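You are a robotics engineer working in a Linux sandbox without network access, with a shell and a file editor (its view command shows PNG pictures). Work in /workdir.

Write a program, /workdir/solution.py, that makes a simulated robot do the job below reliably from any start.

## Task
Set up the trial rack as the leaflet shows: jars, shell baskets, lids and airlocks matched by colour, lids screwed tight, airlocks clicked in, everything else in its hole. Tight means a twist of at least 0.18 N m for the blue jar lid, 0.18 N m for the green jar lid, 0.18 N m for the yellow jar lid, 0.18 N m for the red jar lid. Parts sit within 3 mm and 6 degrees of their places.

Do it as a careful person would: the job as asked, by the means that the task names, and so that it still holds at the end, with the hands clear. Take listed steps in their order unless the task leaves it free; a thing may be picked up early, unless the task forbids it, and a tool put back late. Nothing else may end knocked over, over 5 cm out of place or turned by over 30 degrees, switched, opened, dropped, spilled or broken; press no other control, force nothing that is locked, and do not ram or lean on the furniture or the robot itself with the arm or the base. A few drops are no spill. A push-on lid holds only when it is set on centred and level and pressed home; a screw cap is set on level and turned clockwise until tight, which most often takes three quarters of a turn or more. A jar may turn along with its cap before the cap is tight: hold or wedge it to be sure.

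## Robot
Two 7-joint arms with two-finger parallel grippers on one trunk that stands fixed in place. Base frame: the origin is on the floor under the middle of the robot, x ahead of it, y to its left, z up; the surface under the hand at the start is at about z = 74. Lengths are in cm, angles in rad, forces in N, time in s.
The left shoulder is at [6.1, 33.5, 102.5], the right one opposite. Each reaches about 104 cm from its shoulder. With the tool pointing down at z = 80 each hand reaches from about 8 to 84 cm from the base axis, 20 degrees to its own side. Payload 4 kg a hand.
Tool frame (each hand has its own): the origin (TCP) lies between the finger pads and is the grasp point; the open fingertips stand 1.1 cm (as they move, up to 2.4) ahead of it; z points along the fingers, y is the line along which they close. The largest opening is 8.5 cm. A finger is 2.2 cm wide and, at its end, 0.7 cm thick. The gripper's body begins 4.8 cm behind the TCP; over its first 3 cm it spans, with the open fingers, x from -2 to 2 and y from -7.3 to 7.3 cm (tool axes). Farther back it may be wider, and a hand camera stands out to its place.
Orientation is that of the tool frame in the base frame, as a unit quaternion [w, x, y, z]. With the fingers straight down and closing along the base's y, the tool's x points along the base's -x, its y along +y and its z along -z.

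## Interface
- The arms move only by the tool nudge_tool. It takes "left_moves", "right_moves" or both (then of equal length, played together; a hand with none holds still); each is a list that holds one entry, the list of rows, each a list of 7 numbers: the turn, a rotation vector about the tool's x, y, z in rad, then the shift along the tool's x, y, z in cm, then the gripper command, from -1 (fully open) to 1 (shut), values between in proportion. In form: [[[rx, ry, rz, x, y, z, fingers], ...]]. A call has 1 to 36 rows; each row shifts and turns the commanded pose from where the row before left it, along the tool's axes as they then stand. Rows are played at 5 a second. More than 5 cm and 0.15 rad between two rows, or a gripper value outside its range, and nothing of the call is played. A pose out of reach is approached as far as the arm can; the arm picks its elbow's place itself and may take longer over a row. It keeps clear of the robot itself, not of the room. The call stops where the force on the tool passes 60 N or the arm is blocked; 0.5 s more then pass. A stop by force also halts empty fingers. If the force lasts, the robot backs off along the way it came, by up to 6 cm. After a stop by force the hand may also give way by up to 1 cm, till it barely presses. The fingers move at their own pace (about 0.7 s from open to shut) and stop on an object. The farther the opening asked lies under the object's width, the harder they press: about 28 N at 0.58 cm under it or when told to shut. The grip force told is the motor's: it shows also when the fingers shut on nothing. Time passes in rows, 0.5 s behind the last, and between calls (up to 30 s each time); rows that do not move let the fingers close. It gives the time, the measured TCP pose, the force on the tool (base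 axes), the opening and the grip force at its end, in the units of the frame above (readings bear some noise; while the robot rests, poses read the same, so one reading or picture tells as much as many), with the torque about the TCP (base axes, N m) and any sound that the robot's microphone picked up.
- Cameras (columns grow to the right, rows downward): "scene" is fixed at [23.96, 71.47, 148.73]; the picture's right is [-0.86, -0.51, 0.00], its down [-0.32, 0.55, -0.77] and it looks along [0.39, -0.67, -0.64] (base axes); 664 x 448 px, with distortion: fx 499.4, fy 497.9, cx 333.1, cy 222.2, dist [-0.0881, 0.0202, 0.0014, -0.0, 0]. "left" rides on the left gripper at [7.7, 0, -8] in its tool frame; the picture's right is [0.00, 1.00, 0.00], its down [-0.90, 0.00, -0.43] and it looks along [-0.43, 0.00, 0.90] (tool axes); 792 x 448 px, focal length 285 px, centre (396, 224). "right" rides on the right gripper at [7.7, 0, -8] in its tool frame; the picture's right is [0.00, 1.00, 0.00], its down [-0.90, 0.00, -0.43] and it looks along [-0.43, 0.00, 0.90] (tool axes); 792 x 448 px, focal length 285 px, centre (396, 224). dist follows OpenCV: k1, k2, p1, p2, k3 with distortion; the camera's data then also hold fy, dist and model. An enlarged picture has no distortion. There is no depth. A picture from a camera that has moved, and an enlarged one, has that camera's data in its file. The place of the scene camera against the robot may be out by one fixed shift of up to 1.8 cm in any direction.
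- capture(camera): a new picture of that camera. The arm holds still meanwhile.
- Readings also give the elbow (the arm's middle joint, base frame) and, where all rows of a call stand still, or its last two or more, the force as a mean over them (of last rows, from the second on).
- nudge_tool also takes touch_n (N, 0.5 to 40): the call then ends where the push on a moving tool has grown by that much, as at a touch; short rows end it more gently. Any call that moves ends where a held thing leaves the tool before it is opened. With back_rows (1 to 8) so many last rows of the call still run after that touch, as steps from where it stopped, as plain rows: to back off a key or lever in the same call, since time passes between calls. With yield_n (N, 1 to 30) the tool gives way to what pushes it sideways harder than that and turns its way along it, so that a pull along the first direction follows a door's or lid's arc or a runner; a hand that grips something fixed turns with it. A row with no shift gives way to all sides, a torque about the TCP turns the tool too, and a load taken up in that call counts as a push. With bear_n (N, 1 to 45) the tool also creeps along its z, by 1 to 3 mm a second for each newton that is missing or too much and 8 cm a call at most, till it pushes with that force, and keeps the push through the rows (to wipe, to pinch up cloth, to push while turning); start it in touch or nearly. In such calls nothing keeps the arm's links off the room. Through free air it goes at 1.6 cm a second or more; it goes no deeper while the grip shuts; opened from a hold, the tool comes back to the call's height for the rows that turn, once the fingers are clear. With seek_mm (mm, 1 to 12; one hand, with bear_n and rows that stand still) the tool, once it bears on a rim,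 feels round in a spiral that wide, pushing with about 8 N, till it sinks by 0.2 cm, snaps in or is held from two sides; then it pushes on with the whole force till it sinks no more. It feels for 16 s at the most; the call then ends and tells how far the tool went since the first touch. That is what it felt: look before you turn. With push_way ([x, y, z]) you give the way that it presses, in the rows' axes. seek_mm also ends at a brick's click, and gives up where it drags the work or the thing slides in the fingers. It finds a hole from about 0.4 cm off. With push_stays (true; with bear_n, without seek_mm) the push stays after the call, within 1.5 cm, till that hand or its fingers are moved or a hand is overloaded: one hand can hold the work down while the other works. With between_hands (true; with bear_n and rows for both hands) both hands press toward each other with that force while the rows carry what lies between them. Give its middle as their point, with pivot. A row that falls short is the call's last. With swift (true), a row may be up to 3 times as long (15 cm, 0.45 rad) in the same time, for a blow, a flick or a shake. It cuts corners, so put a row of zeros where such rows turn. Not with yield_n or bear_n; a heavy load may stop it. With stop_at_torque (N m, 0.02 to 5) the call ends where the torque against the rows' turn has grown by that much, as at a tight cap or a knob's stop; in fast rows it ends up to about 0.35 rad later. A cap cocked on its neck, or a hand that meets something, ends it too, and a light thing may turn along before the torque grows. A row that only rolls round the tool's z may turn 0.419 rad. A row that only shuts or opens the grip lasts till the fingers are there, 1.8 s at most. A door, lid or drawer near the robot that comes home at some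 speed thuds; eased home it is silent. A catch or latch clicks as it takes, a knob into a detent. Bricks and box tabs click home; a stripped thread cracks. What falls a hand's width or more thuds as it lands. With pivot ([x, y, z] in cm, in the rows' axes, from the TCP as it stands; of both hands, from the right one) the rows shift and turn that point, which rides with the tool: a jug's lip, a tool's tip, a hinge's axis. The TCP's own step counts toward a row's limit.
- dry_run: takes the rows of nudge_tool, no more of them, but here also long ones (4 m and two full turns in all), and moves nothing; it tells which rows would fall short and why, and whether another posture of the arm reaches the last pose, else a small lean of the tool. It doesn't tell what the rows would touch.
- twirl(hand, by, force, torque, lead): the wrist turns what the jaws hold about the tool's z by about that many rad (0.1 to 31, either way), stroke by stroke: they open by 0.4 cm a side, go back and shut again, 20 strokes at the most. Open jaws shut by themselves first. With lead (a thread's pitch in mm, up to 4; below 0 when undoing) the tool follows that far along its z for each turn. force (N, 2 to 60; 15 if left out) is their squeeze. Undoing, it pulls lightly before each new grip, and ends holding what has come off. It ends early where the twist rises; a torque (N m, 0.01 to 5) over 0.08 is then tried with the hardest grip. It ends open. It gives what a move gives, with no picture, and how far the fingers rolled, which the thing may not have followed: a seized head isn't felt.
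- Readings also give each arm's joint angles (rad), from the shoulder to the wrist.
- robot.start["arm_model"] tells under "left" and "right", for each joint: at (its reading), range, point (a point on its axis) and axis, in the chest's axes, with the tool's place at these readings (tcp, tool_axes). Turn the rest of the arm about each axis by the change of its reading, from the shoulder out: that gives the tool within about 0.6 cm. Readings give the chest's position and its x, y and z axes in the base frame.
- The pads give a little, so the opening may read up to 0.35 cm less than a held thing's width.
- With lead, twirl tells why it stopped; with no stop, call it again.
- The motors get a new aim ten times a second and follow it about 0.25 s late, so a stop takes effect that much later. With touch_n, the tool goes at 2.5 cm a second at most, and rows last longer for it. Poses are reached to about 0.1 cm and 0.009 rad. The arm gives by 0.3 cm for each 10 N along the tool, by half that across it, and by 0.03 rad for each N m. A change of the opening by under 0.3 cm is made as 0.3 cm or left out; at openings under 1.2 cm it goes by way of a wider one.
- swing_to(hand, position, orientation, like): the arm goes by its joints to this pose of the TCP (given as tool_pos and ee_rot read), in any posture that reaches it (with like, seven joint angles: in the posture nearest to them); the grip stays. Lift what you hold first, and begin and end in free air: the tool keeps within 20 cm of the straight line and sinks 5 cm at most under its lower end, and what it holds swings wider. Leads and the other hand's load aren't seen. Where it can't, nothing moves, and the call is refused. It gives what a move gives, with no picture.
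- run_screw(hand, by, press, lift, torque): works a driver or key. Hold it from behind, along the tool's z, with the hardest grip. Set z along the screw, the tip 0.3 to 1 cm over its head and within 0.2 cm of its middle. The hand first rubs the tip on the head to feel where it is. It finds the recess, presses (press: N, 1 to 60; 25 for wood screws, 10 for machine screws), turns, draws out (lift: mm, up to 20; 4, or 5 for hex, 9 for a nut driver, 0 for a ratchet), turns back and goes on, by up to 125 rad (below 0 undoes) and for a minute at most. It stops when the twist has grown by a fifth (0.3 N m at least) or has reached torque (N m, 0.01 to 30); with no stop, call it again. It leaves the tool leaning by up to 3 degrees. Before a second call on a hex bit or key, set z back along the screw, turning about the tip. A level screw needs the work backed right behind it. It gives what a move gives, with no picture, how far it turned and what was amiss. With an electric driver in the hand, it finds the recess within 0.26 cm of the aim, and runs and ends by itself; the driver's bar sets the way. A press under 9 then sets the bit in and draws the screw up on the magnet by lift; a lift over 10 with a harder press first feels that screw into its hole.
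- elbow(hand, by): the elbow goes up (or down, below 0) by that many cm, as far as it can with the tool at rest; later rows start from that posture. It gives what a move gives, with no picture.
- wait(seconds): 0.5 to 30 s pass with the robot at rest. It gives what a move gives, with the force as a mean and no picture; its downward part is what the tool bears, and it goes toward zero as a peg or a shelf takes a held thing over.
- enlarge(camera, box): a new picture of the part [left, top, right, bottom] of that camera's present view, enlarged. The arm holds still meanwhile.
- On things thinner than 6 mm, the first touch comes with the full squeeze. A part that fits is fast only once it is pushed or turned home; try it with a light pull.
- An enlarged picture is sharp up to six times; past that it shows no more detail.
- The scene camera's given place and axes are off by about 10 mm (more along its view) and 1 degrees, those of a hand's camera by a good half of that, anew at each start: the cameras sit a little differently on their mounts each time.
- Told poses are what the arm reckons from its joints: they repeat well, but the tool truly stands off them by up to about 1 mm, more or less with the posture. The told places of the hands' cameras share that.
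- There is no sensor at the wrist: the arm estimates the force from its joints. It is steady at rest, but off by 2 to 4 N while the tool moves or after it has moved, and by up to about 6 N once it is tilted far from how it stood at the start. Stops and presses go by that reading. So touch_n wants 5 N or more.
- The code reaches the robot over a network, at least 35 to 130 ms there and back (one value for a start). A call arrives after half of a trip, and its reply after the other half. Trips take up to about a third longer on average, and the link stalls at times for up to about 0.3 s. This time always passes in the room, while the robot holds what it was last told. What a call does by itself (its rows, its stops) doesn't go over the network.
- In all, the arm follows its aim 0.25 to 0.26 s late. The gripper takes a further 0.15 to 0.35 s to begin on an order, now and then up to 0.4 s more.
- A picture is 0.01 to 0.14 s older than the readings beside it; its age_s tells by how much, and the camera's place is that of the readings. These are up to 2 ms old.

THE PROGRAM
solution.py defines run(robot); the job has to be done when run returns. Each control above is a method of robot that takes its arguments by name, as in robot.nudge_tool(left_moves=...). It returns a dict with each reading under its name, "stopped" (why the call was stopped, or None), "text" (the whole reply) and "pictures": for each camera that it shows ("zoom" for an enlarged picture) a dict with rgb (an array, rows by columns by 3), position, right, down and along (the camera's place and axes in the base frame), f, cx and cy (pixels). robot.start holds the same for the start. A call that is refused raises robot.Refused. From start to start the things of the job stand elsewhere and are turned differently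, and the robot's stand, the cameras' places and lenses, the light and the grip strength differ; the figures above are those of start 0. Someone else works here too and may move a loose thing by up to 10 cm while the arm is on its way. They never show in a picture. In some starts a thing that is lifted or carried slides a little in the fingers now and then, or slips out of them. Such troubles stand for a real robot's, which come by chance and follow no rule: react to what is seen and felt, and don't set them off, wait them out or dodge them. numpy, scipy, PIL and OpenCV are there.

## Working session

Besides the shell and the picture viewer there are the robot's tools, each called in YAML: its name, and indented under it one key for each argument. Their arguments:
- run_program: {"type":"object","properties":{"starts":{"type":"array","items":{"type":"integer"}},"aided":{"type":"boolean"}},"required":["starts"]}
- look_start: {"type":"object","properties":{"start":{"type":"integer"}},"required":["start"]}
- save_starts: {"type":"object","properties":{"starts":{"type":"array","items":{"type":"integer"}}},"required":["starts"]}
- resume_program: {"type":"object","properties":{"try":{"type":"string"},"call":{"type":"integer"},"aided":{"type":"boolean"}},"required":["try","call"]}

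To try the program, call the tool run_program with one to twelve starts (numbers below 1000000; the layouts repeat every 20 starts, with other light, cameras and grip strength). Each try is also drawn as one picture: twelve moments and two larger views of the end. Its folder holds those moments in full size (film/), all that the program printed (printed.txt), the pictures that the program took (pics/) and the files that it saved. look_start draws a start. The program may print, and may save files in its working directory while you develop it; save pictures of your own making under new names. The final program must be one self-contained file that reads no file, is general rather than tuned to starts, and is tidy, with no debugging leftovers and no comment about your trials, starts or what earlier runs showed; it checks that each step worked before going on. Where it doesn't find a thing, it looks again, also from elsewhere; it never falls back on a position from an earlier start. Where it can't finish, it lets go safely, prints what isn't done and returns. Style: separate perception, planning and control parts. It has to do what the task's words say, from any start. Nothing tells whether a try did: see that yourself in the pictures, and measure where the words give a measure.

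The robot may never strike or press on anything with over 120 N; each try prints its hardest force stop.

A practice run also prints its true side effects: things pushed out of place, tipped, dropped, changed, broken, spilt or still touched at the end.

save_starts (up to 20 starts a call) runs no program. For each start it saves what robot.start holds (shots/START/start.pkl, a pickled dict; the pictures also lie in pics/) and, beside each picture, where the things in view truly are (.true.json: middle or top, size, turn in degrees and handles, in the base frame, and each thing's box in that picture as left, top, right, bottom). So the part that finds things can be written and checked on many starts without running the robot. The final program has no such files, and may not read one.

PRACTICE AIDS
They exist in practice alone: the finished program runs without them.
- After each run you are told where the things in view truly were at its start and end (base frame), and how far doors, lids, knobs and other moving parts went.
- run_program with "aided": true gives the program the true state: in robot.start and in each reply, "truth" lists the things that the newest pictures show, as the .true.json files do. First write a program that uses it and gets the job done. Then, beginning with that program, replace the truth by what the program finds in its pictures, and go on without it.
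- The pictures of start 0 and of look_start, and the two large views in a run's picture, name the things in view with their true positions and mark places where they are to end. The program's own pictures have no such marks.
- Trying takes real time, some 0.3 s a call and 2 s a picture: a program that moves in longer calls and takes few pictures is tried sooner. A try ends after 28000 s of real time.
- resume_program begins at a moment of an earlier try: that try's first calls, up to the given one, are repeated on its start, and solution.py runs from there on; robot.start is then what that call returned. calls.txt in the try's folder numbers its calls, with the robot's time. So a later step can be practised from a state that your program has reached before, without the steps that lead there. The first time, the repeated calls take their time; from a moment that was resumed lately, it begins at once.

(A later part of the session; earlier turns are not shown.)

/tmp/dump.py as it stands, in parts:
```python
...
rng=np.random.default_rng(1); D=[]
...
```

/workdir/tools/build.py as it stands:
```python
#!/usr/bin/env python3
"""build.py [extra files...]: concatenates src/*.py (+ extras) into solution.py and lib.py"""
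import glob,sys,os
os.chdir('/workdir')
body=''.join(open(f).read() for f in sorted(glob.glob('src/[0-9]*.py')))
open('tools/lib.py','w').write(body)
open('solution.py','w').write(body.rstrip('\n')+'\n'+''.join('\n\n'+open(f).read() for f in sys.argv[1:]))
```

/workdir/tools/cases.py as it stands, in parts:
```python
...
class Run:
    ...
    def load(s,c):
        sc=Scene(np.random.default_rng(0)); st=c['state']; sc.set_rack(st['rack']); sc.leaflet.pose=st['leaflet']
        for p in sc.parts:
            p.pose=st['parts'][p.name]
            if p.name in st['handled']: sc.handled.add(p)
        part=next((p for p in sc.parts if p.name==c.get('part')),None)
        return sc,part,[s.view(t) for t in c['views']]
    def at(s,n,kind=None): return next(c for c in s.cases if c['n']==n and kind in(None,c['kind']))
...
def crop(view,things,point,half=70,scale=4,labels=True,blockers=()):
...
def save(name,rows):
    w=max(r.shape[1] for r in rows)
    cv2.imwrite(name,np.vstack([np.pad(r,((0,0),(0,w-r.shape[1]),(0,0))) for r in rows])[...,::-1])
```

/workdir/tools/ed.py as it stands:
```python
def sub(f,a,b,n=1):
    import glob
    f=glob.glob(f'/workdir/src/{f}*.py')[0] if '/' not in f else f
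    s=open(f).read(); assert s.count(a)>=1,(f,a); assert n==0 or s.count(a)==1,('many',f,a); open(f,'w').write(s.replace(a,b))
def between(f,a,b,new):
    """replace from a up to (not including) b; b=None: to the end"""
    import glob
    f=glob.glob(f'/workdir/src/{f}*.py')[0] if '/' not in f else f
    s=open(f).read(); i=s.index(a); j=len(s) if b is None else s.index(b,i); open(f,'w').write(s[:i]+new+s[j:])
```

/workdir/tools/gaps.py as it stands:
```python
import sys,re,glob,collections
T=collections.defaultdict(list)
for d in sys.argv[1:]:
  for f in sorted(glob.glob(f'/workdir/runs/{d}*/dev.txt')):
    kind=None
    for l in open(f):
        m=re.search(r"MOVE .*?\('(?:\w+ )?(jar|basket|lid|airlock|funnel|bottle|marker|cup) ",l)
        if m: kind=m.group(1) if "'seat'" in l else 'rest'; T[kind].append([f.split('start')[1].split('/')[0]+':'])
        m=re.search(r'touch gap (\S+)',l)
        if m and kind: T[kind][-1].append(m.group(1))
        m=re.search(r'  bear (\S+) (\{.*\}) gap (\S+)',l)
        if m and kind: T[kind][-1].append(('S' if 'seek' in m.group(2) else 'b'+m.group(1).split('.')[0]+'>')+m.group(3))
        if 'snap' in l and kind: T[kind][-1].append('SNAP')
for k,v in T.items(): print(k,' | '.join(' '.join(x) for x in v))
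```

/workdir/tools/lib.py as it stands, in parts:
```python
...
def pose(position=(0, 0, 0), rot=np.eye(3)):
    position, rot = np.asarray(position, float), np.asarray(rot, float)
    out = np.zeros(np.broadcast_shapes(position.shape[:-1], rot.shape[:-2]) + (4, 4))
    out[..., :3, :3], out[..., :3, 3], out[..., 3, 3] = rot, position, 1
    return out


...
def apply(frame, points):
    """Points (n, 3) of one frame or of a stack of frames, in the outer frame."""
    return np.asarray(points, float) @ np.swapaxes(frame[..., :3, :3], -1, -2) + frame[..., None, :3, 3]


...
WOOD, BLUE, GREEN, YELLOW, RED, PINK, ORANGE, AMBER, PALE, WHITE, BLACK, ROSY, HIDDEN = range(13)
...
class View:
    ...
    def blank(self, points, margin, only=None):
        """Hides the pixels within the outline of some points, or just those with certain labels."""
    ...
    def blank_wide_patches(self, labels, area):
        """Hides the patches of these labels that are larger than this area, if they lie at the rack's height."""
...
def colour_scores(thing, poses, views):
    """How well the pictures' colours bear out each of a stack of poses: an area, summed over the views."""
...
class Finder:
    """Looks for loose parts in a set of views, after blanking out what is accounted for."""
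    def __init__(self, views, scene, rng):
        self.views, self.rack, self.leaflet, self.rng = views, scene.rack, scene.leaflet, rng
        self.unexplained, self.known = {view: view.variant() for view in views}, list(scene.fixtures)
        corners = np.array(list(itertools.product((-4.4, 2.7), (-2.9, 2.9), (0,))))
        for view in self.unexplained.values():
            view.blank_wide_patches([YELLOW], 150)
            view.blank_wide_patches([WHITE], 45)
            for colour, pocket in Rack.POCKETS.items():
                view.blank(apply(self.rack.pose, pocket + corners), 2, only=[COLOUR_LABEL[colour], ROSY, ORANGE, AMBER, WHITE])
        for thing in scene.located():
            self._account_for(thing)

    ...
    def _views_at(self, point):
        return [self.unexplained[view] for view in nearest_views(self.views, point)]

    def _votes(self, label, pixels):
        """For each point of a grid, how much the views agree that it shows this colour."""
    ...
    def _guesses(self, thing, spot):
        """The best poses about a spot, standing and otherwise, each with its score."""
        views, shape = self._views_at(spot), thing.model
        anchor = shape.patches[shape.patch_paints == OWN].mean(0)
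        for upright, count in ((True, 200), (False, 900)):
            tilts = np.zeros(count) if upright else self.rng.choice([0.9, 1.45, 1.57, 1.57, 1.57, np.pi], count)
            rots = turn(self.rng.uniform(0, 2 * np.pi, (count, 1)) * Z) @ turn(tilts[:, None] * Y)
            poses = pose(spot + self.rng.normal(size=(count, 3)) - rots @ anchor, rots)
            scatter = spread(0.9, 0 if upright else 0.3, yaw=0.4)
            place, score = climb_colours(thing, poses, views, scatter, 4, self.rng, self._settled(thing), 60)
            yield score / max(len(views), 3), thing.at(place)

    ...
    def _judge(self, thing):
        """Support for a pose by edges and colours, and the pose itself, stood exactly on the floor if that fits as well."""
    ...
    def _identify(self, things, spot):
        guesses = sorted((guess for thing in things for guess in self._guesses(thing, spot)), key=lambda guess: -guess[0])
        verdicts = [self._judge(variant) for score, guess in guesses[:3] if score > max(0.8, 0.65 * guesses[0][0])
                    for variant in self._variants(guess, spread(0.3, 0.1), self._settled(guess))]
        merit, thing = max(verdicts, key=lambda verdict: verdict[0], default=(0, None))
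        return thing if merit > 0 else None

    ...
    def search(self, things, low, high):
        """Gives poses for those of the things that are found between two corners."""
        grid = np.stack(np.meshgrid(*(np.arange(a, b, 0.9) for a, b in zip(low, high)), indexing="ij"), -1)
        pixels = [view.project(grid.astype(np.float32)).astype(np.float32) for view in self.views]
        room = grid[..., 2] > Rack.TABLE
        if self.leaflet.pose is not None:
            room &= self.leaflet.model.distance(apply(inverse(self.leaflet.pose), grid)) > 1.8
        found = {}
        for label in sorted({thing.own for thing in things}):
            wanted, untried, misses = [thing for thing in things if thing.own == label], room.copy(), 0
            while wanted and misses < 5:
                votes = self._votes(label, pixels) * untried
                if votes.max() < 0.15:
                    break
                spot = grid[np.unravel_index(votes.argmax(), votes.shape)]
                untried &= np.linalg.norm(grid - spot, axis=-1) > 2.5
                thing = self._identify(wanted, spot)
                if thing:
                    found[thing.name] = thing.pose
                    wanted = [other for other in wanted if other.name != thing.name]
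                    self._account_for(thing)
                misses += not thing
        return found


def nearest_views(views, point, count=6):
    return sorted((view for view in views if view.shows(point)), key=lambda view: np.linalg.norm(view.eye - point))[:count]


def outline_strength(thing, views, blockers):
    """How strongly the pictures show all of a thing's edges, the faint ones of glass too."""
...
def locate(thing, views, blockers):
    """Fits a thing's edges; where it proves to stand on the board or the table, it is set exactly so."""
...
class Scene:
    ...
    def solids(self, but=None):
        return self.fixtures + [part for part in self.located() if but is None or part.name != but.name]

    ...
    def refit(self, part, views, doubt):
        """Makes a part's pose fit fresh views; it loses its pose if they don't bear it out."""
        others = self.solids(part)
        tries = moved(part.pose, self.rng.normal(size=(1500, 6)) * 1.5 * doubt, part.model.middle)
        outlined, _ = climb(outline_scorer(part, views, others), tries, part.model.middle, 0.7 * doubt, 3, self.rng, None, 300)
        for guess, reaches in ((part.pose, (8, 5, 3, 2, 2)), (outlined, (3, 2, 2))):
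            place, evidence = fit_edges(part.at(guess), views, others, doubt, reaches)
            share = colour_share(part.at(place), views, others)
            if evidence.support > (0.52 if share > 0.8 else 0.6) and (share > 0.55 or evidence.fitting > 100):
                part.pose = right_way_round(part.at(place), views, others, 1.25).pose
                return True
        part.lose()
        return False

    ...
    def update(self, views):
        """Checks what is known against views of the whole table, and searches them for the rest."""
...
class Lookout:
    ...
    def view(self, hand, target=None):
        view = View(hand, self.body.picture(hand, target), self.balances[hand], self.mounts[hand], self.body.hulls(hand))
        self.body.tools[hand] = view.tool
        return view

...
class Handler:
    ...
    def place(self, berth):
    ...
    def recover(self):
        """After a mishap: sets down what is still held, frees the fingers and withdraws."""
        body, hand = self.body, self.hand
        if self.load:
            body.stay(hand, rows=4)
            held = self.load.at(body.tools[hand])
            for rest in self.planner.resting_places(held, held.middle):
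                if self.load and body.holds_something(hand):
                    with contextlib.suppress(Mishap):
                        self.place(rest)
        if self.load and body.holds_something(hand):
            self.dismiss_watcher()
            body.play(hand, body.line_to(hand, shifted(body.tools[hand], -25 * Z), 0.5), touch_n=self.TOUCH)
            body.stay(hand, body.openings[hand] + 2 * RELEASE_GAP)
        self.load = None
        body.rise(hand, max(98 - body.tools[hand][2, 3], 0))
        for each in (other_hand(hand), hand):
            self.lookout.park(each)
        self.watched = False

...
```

```bash
cd /workdir; python3 tools/gaps.py 015; grep -n -B2 "MISHAP" runs/015_start42/dev.txt | cut -c1-250 | head -30; grep -A12 "MOVE.*marker" runs/015_start42/dev.txt | cut -c1-250; grep "twirl" runs/015_start42/dev.txt | sed 's/{.*}//' | cut -c1-200
```

```text
jar 42: | 42: | 42: -0.05 | 42: 0.10 | 42: 0.02 | 42: 0.07
basket 42: 0.01 | 42: -0.01 | 42: 0.03 | 42: 0.50 b14>0.48
lid 42: -0.11 | 42: -0.09 | 42: -0.07 | 42: -0.02
airlock 42: 0.06 SNAP b25>-0.17 | 42: 0.05 SNAP b25>-0.14 | 42: 0.07 SNAP b25>-0.06 | 42: 0.13 SNAP b25>-0.29
funnel 42: -0.08
bottle 42: 0.01
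marker 42:
cup 42: 0.07
3-[39 85s] MOVE 0.2s ('blue jar [ 63.01 -28.09  78.94] tilt0.0 yaw90 truth[ 63.  -28.   78.9] tilt0 yaw-90.0', 'right', 'cost 0.6 tilt 20', 4.7, 6.6, 'seat')
4-[41 111s]   refit 1 sup 0.90 n37 share 0.48 [-0.03  0.09  0.01 -0.   -0.03  0.08] blue jar None truth[ 63.  -28.   78.9] tilt0 yaw-90.0 over inf
5:[41 111s] MISHAP the blue jar is not where it was
--
7-[72 167s] MOVE 0.2s ('blue jar [ 63.   -28.09  78.94] tilt0.0 yaw90 truth[ 63.  -28.   78.9] tilt0 yaw-90.0', 'right', 'cost 0.6 tilt 20', 4.7, 6.6, 'seat')
8-[74 175s]   refit 1 sup 0.90 n37 share 0.52 [-0.03  0.08  0.   -0.01 -0.01  0.14] blue jar None truth[ 63.  -28.   78.9] tilt0 yaw-90.0 over inf
9:[74 175s] MISHAP the blue jar is not where it was
--
253-[485 1305s]   took 4.48
254-[486 1307s]   call nudge_tool left {} [50.61, -11.57, 91.61] F [3.1, 1.0, 1.3] T [-0.23, 0.44, 0.08] o 1.7 ['heard: thud', 'stopped in row 8 (left hand): the held thing left the tool; the commanded pose is now the measured one']
255:[486 1307s] MISHAP the left hand did not get through (stopped in row 8 (left hand): the held thing left the tool; the commanded pose is now the measured one)
--
267-[559 1456s]   anchor right [ 0.09 -0.21  0.07 -0.14  0.09  0.04]
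268-[559 1456s]   refit 2 sup 0.95 n188 share 0.85 [ 0.07 -0.03  0.09  0.09 -0.31  0.01] cup [54.68 -9.1  78.04] tilt0.3 yaw-16 truth[54.7 -9.  78. ] tilt0 yaw-79.0 over 0.07
269:[561 1465s] MISHAP the marker is not to be seen
270-[592 1516s] update 5s 12 missing ['marker'] found []
271-[620 1577s] update 6s 24 missing ['marker'] found []
272:[620 1577s] MISHAP the marker is not to be seen
[480 1292s] MOVE 0.2s ('marker [43.99 -1.06 77.93] tilt0.0 yaw-0 truth[44.  -1.  77.9] tilt0 yaw-90.0', 'left', 'cost 0.2 tilt 10', 4.8, 6.1, 'seat')
[482 1298s]   refit 1 sup 0.94 n59 share 1.00 [-0.03 -0.01  0.01  0.02  0.03 -0.07] marker [43.96 -1.08 77.93] tilt0.0 yaw-0 truth[44.  -1.  77.9] tilt0 yaw-90.0 over inf
[485 1305s]   took 4.48
[486 1307s]   call nudge_tool left {} [50.61, -11.57, 91.61] F [3.1, 1.0, 1.3] T [-0.23, 0.44, 0.08] o 1.7 ['heard: thud', 'stopped in row 8 (left hand): the held thing left the tool; the commanded pose is now the measured one']
[486 1307s] MISHAP the left hand did not get through (stopped in row 8 (left hand): the held thing left the tool; the commanded pose is now the measured one)
[518 1365s] update 5s 12 missing ['marker'] found []
[544 1422s] update 7s 24 missing ['marker'] found []
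[544 1422s] MOVE 0.3s ('cup [45.9   7.04 77.2 ] tilt0.0 yaw-22 truth[45.9  7.1 77.2] tilt0 yaw-86.0', 'left', 'cost 0.0 tilt 0', 3.8, 5.0, 'seat')
[546 1434s]   refit 1 sup 0.89 n133 share 0.76 [ 0.01  0.01  0.02 -0.02  0.01 -0.01] cup [45.91  7.05 77.22] tilt0.0 yaw-22 truth[45.9  7.1 77.2] tilt0 yaw-86.0 over inf
[549 1441s]   took 3.33
[553 1448s]   anchor left [ 0.04  0.01 -0.02 -0.07  0.03  0.02]
[553 1448s]   anchor right [ 0.09 -0.18  0.05 -0.12  0.09  0.05]
[553 1448s]   held 2 sup 0.84 in tool [ 0.04  0.01  0.01 -0.24 -0.1   0.43] cup [54.6  -9.16 82.13] tilt0.4 yaw-16 truth[54.6 -9.1 82.1] tilt1 yaw-80.0
[276 669s]   call twirl left  [62.05, 7.78, 85.48] F [1.5, 1.3, 0.0] T [-0.16, 0.08, 0.11] o 6.73 ['fingers rolled: 9.233', 'strokes: 6', 'stopped: the twist at the wrist rose to the torque asked for'
[277 681s]   call twirl left  [62.04, 7.92, 85.58] F [-0.2, 1.0, 0.3] T [-0.2, 0.03, 0.01] o 6.77 ['fingers rolled: 0.157', 'strokes: 2', 'stopped: the twist at the wrist rose to the torque asked for'
[303 790s]   call twirl left  [61.98, -0.8, 85.66] F [-0.1, 0.7, 1.1] T [-0.07, -0.2, 0.16] o 6.77 ['fingers rolled: 9.233', 'strokes: 6', 'stopped: the twist at the wrist rose to the torque asked for
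[304 803s]   call twirl left  [61.99, -0.85, 85.67] F [0.5, -0.9, 2.6] T [0.11, 0.08, -0.02] o 6.7 ['fingers rolled: 0.035', 'strokes: 2', 'stopped: the twist at the wrist rose to the torque asked for
[332 906s]   call twirl right  [61.97, -9.24, 85.71] F [1.0, -0.8, -1.5] T [0.24, 0.19, 0.2] o 6.77 ['fingers rolled: 9.46', 'strokes: 5', 'stopped: the twist at the wrist rose to the torque asked for
[333 918s]   call twirl right  [61.95, -9.2, 85.75] F [-1.0, -1.1, -1.7] T [0.13, -0.03, 0.16] o 6.73 ['fingers rolled: 0.192', 'strokes: 2', 'stopped: the twist at the wrist rose to the torque asked 
[363 1030s]   call twirl right  [61.93, -17.77, 85.61] F [0.9, 0.8, -1.4] T [-0.41, 0.46, 0.18] o 6.7 ['fingers rolled: 9.18', 'strokes: 5', 'stopped: the twist at the wrist rose to the torque asked f
[364 1042s]   call twirl right  [61.93, -17.75, 85.7] F [-0.4, -1.3, -0.8] T [-0.02, -0.02, 0.18] o 6.77 ['fingers rolled: 0.157', 'strokes: 2', 'stopped: the twist at the wrist rose to the torque ask
```

View /workdir/runs/015_start42/film.png

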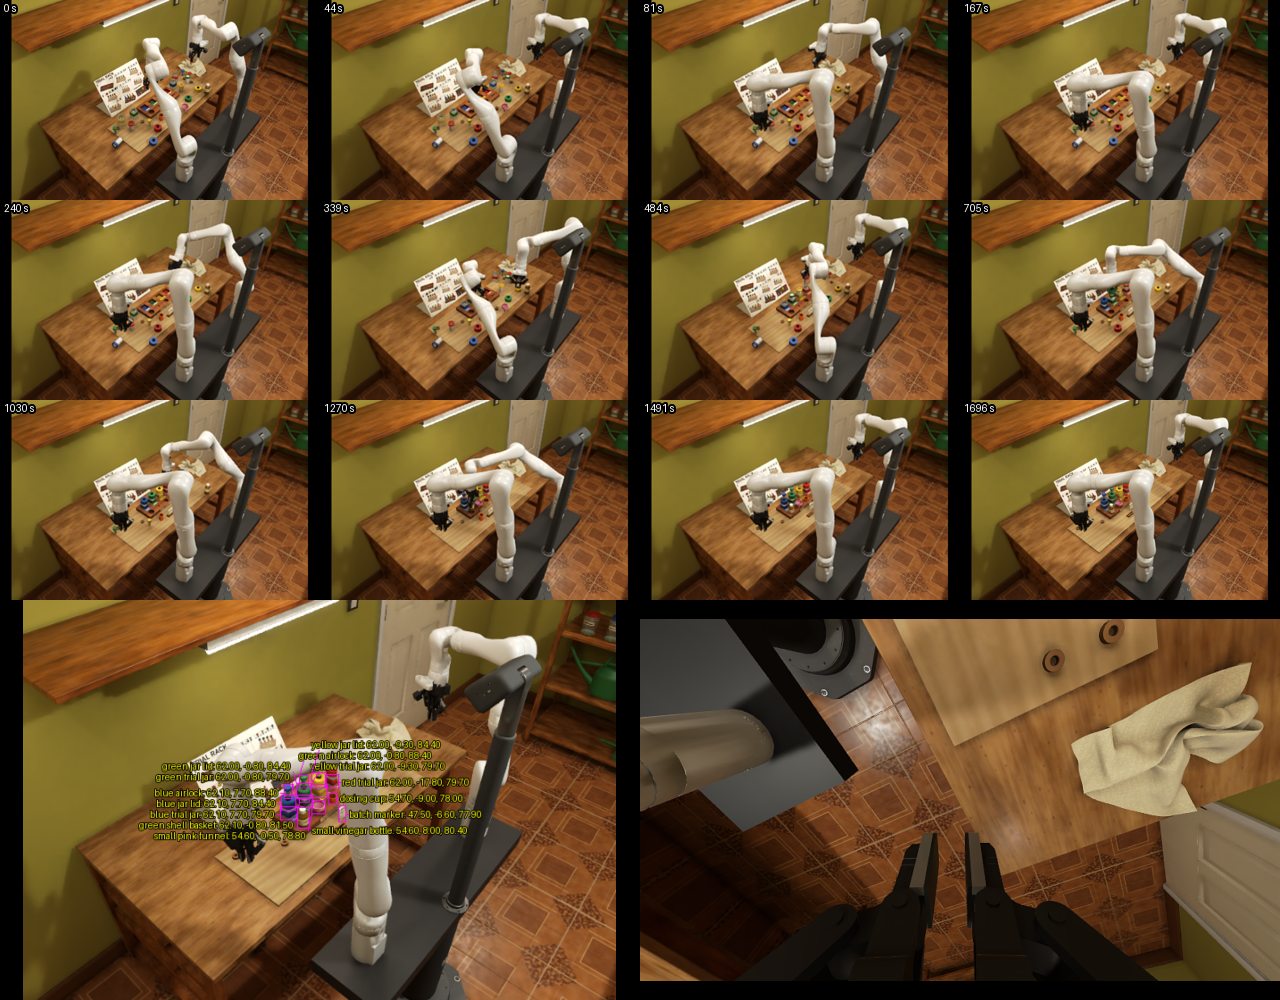

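```bash
cd /workdir; cat > /tmp/m2.py <<'E'
from cases import *
R=Run('015_start42')
c=R.at(41,'refit'); sc,part,V=R.load(c)
rows=[crop(V[0],[part],part.middle,50,4)]
c=[c for c in R.cases if c['kind']=='update' and c['n']>500][1]; sc,_,V=R.load(c)
m=sc.parts[18].at(pose([47.5,-6.6,74.9])); print(m.name,len(V))
vs=nearest_views(V,m.middle,9)
ims=[crop(v,[m],m.middle,33,3,blockers=sc.solids()) for v in vs]
print([round(np.linalg.norm(v.eye-m.middle)) for v in vs])
rows+=[np.hstack(ims[k:k+2]) for k in (0,2,4,6)]
save('/tmp/a.png',rows)
E
tools/py /tmp/m2.py
```

```text
marker 24
[34, 34, 35, 35, 36, 38, 41, 41, 43]
```

View /tmp/a.png

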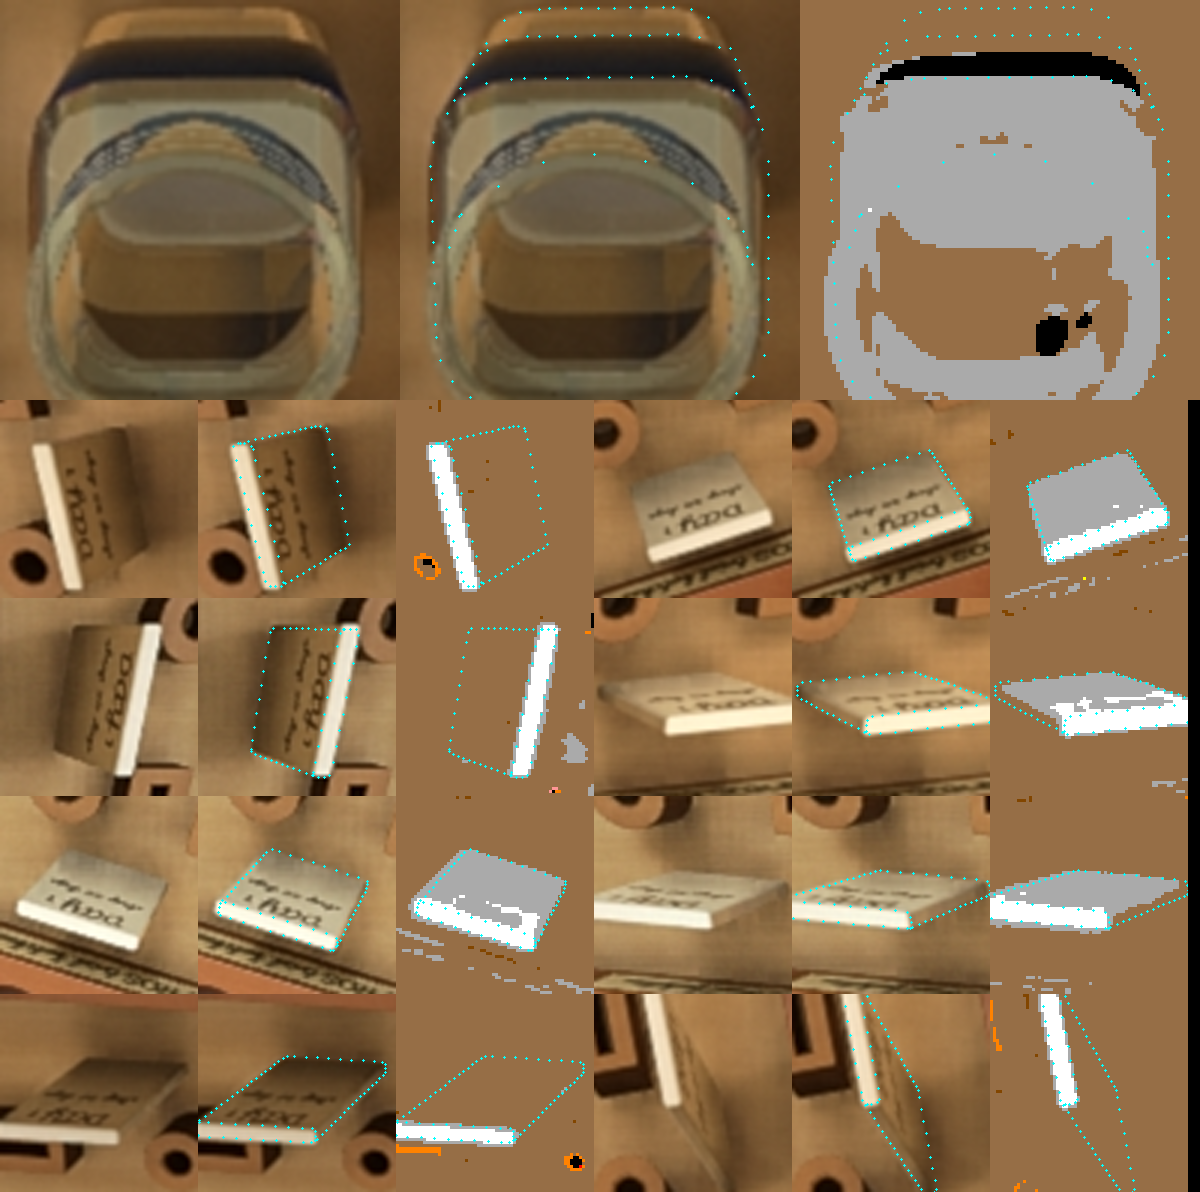

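```bash
cd /workdir; grep -h -B3 -A4 "left the tool" runs/013*/dev.txt | grep -v "MISHAP\|anchor" | cut -c1-260; cat > /tmp/m3.py <<'E'
from cases import *
R=Run('015_start42')
c=[c for c in R.cases if c['kind']=='update' and c['n']>500][0]; sc,_,V=R.load(c)
m=sc.parts[18]
og,oj=Finder._guesses,Finder._judge
def g(s,t,spot):
    r=list(og(s,t,spot)); print('spot',spot,[(round(a,2),b.middle,b.pose[2,2].round(2)) for a,b in r]); return r
def j(s,t):
    r=oj(s,t); views=nearest_views(s.views,t.middle); place,ev=locate(t,views,s.known)
    print('   judge',r[0],r[1].middle,'col %.2f sup %.2f str %.2f'%(colour_scores(t,place[None],s._views_at(t.middle))[0]/max(len(views),3),ev.support,outline_strength(t.at(place),views,s.known))); return r
Finder._guesses,Finder._judge=g,j
sc.update(V); print(m.pose)
f=Finder(V,sc,sc.rng); f._judge(m.at(pose([47.5,-6.6,74.9])))
E
tools/py /tmp/m3.py
```

```text
[133 298s] MOVE 0.1s ('yellow jar [58.   36.05 78.91] tilt0.0 yaw0 truth[58.  36.  78.9] tilt0 yaw-90.0', 'left', 'cost 0.4 tilt 0', 5.2, 6.6, 'seat')
[135 302s]   refit 1 sup 0.83 n37 share 0.92 [ 0.03  0.04 -0.    0.01 -0.01  0.6 ] yellow jar [58.03 36.1  78.9 ] tilt0.0 yaw1 truth[58.  36.  78.9] tilt0 yaw-90.0 over inf
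[138 308s]   took 4.99
[139 310s]   call nudge_tool left {} [58.06, 35.82, 92.46] F [0.2, 2.0, 1.4] T [-0.13, 0.1, -0.17] o 3.31 ['stopped in row 5 (left hand): the held thing left the tool; the commanded pose is now the measured one']
[171 366s] update 5s 12 missing ['blue jar'] found ['yellow jar [57.95 36.35 78.91] tilt0.0 yaw86 truth[57.9 36.3 78.9] tilt0 yaw-94.0']
[199 426s] update 5s 24 missing ['blue jar'] found []
[199 426s] MOVE 0.1s ('yellow jar [57.95 36.35 78.91] tilt0.0 yaw86 truth[57.9 36.3 78.9] tilt0 yaw-94.0', 'left', 'cost 0.4 tilt 0', 5.2, 6.6, 'seat')
[201 435s]   refit 1 sup 0.85 n37 share 0.88 [ 0.03  0.07 -0.01  0.    0.    0.14] yellow jar [57.98 36.42 78.9 ] tilt0.0 yaw86 truth[57.9 36.3 78.9] tilt0 yaw-94.0 over inf
   judge -0.0 [ 54.54 -17.6   78.64] col -2.11 sup 0.30 str 0.10
   judge -0.0 [44.06 -1.12 77.91] col -1.59 sup 0.40 str 0.20
   judge -0.0 [ 56.07 -18.55  80.08] col -1.10 sup 0.43 str 0.24
   judge -0.0 [44.52  0.41 78.34] col -1.16 sup 0.44 str 0.21
spot [76.71 25.92 85.29] [(np.float64(1.21), array([78.11, 26.07, 79.  ]), np.float64(1.0)), (np.float64(1.54), array([76.54, 26.35, 78.34]), np.float64(0.68))]
   judge 0.0 [76.66 26.92 77.85] col 1.11 sup 0.64 str 0.36
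   judge 0.0 [77.67 25.9  78.86] col 0.98 sup 0.62 str 0.26
spot [74.01 -6.48 78.09] [(np.float64(1.44), array([74.19, -4.26, 76.9 ]), np.float64(1.0)), (np.float64(2.34), array([74.77, -4.27, 76.01]), np.float64(-0.09))]
   judge 0.0 [74.71 -4.29 75.89] col 1.60 sup 0.51 str 0.19
spot [77.61 26.82 82.59] [(np.float64(1.17), array([77.9 , 26.48, 78.29]), np.float64(1.0)), (np.float64(1.45), array([76.52, 26.5 , 78.13]), np.float64(0.72))]
   judge 0.0 [76.7  26.96 77.74] col 1.14 sup 0.66 str 0.39
   judge 0.0 [77.96 26.4  77.92] col 0.82 sup 0.62 str 0.26
spot [ 74.01 -10.08  77.19] [(np.float64(1.18), array([74.07, -8.33, 77.63]), np.float64(1.0)), (np.float64(2.92), array([75.85, -8.44, 75.49]), np.float64(-0.01))]
   judge 0.0 [75.99 -8.29 75.04] col 3.16 sup 0.56 str 0.21
spot [77.61 24.12 83.49] [(np.float64(0.81), array([79.42, 26.22, 77.43]), np.float64(1.0)), (np.float64(0.96), array([76.21, 25.61, 78.31]), np.float64(0.67))]
   judge 0.0 [76.54 26.15 77.68] col 1.13 sup 0.67 str 0.32
   judge 0.0 [79.32 26.3  77.9 ] col 0.86 sup 0.61 str 0.26
None
   judge 1.12117667602207 [47.48 -6.66 77.95] col 2.27 sup 0.97 str 0.67
```

```bash
cd /workdir; cat > /tmp/e3.py <<'E'
import sys; sys.path.insert(0,'tools')
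from ed import *
sub('30','''            if evidence.support > (0.52 if share > 0.8 else 0.6) and (share > 0.55 or evidence.fitting > 100):''',
'''            if evidence.support > max(0.52, 1.15 - share) or (evidence.support > 0.6 and evidence.fitting > 100):''')
sub('30','''            view.blank_wide_patches([WHITE], 45)
''','''            view.blank_wide_patches([WHITE], 45)
            if self.leaflet.pose is not None:
                view.blank(apply(self.leaflet.pose, self.leaflet.model.borders.points), 3, only=[WHITE])
''')
sub('30','''            poses = pose(spot + self.rng.normal(size=(count, 3)) - rots @ anchor, rots)
''','''            anchors = anchor + self.rng.uniform(0, not upright, (count, 1)) * (shape.middle - anchor)
            poses = pose(spot + self.rng.normal(size=(count, 3)) - np.einsum("nij,nj->ni", rots, anchors), rots)
''')
between('30','''            wanted, untried, misses = [thing''','''                thing = self._identify(wanted, spot)''','''            wanted, untried, misses = [thing for thing in things if thing.own == label], room.copy(), 0
            lately = [np.linalg.norm((grid - thing.last_pose[:3, 3])[..., :2], axis=-1) < 14 for thing in wanted
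                      if thing.last_pose is not None]
            while wanted and misses < 5 + 5 * len(lately):
                votes = self._votes(label, pixels) * untried
                if votes.max() < 0.15:
                    break
                spot = grid[np.unravel_index((votes * (1 + np.any(lately, axis=0))).argmax(), votes.shape)]
                untried &= np.linalg.norm(grid - spot, axis=-1) > 2.5
''')
sub('60','''            held = self.load.at(body.tools[hand])
''','''            held = self.load.at(body.tools[hand])
            self.load.part.last_pose = held.pose
''')
E
python3 /tmp/e3.py; python3 tools/build.py tools/dev.py; sed -i 's/^sc.update(V); print(m.pose)/sc.update(V); print(m.pose); m.pose=None; m.last_pose=pose([50.6,-11.6,87]); print("hint"); sc.update(V); print(m.pose)/; $d' /tmp/m3.py; tools/py /tmp/m3.py | cut -c1-150 | grep -v judge
```

```text
spot [ 78.51 -70.38  74.49] [(np.float64(1.07), array([ 78.5 , -70.34,  76.93]), np.float64(1.0)), (np.float64(2.35), array([ 77.86, -67.5 ,  75.59]),
spot [ 76.71 -66.78  77.19] [(np.float64(2.37), array([ 74.65, -61.54,  76.9 ]), np.float64(1.0)), (np.float64(2.42), array([ 75.72, -65.02,  76.68]),
spot [ 75.81 -64.08  78.99] [(np.float64(2.56), array([ 75.06, -60.61,  76.99]), np.float64(1.0)), (np.float64(2.44), array([ 75.92, -62.6 ,  77.29]),
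spot [ 65.01 -57.78  74.49] [(np.float64(2.43), array([ 63.68, -57.48,  76.9 ]), np.float64(1.0)), (np.float64(3.61), array([ 64.9 , -59.77,  76.01]),
spot [ 74.01 -62.28  79.89] [(np.float64(2.63), array([ 75.05, -60.66,  76.9 ]), np.float64(1.0)), (np.float64(2.63), array([ 73.87, -60.17,  78.61]),
None
hint
spot [47.01 -7.38 80.79] [(np.float64(2.42), array([47.39, -6.21, 77.89]), np.float64(1.0)), (np.float64(1.63), array([50.24, -6.52, 80.05]), np.float
[[ 1.   -0.   -0.   47.49]
 [ 0.    1.    0.   -6.66]
 [ 0.   -0.    1.   74.95]
 [ 0.    0.    0.    1.  ]]
```

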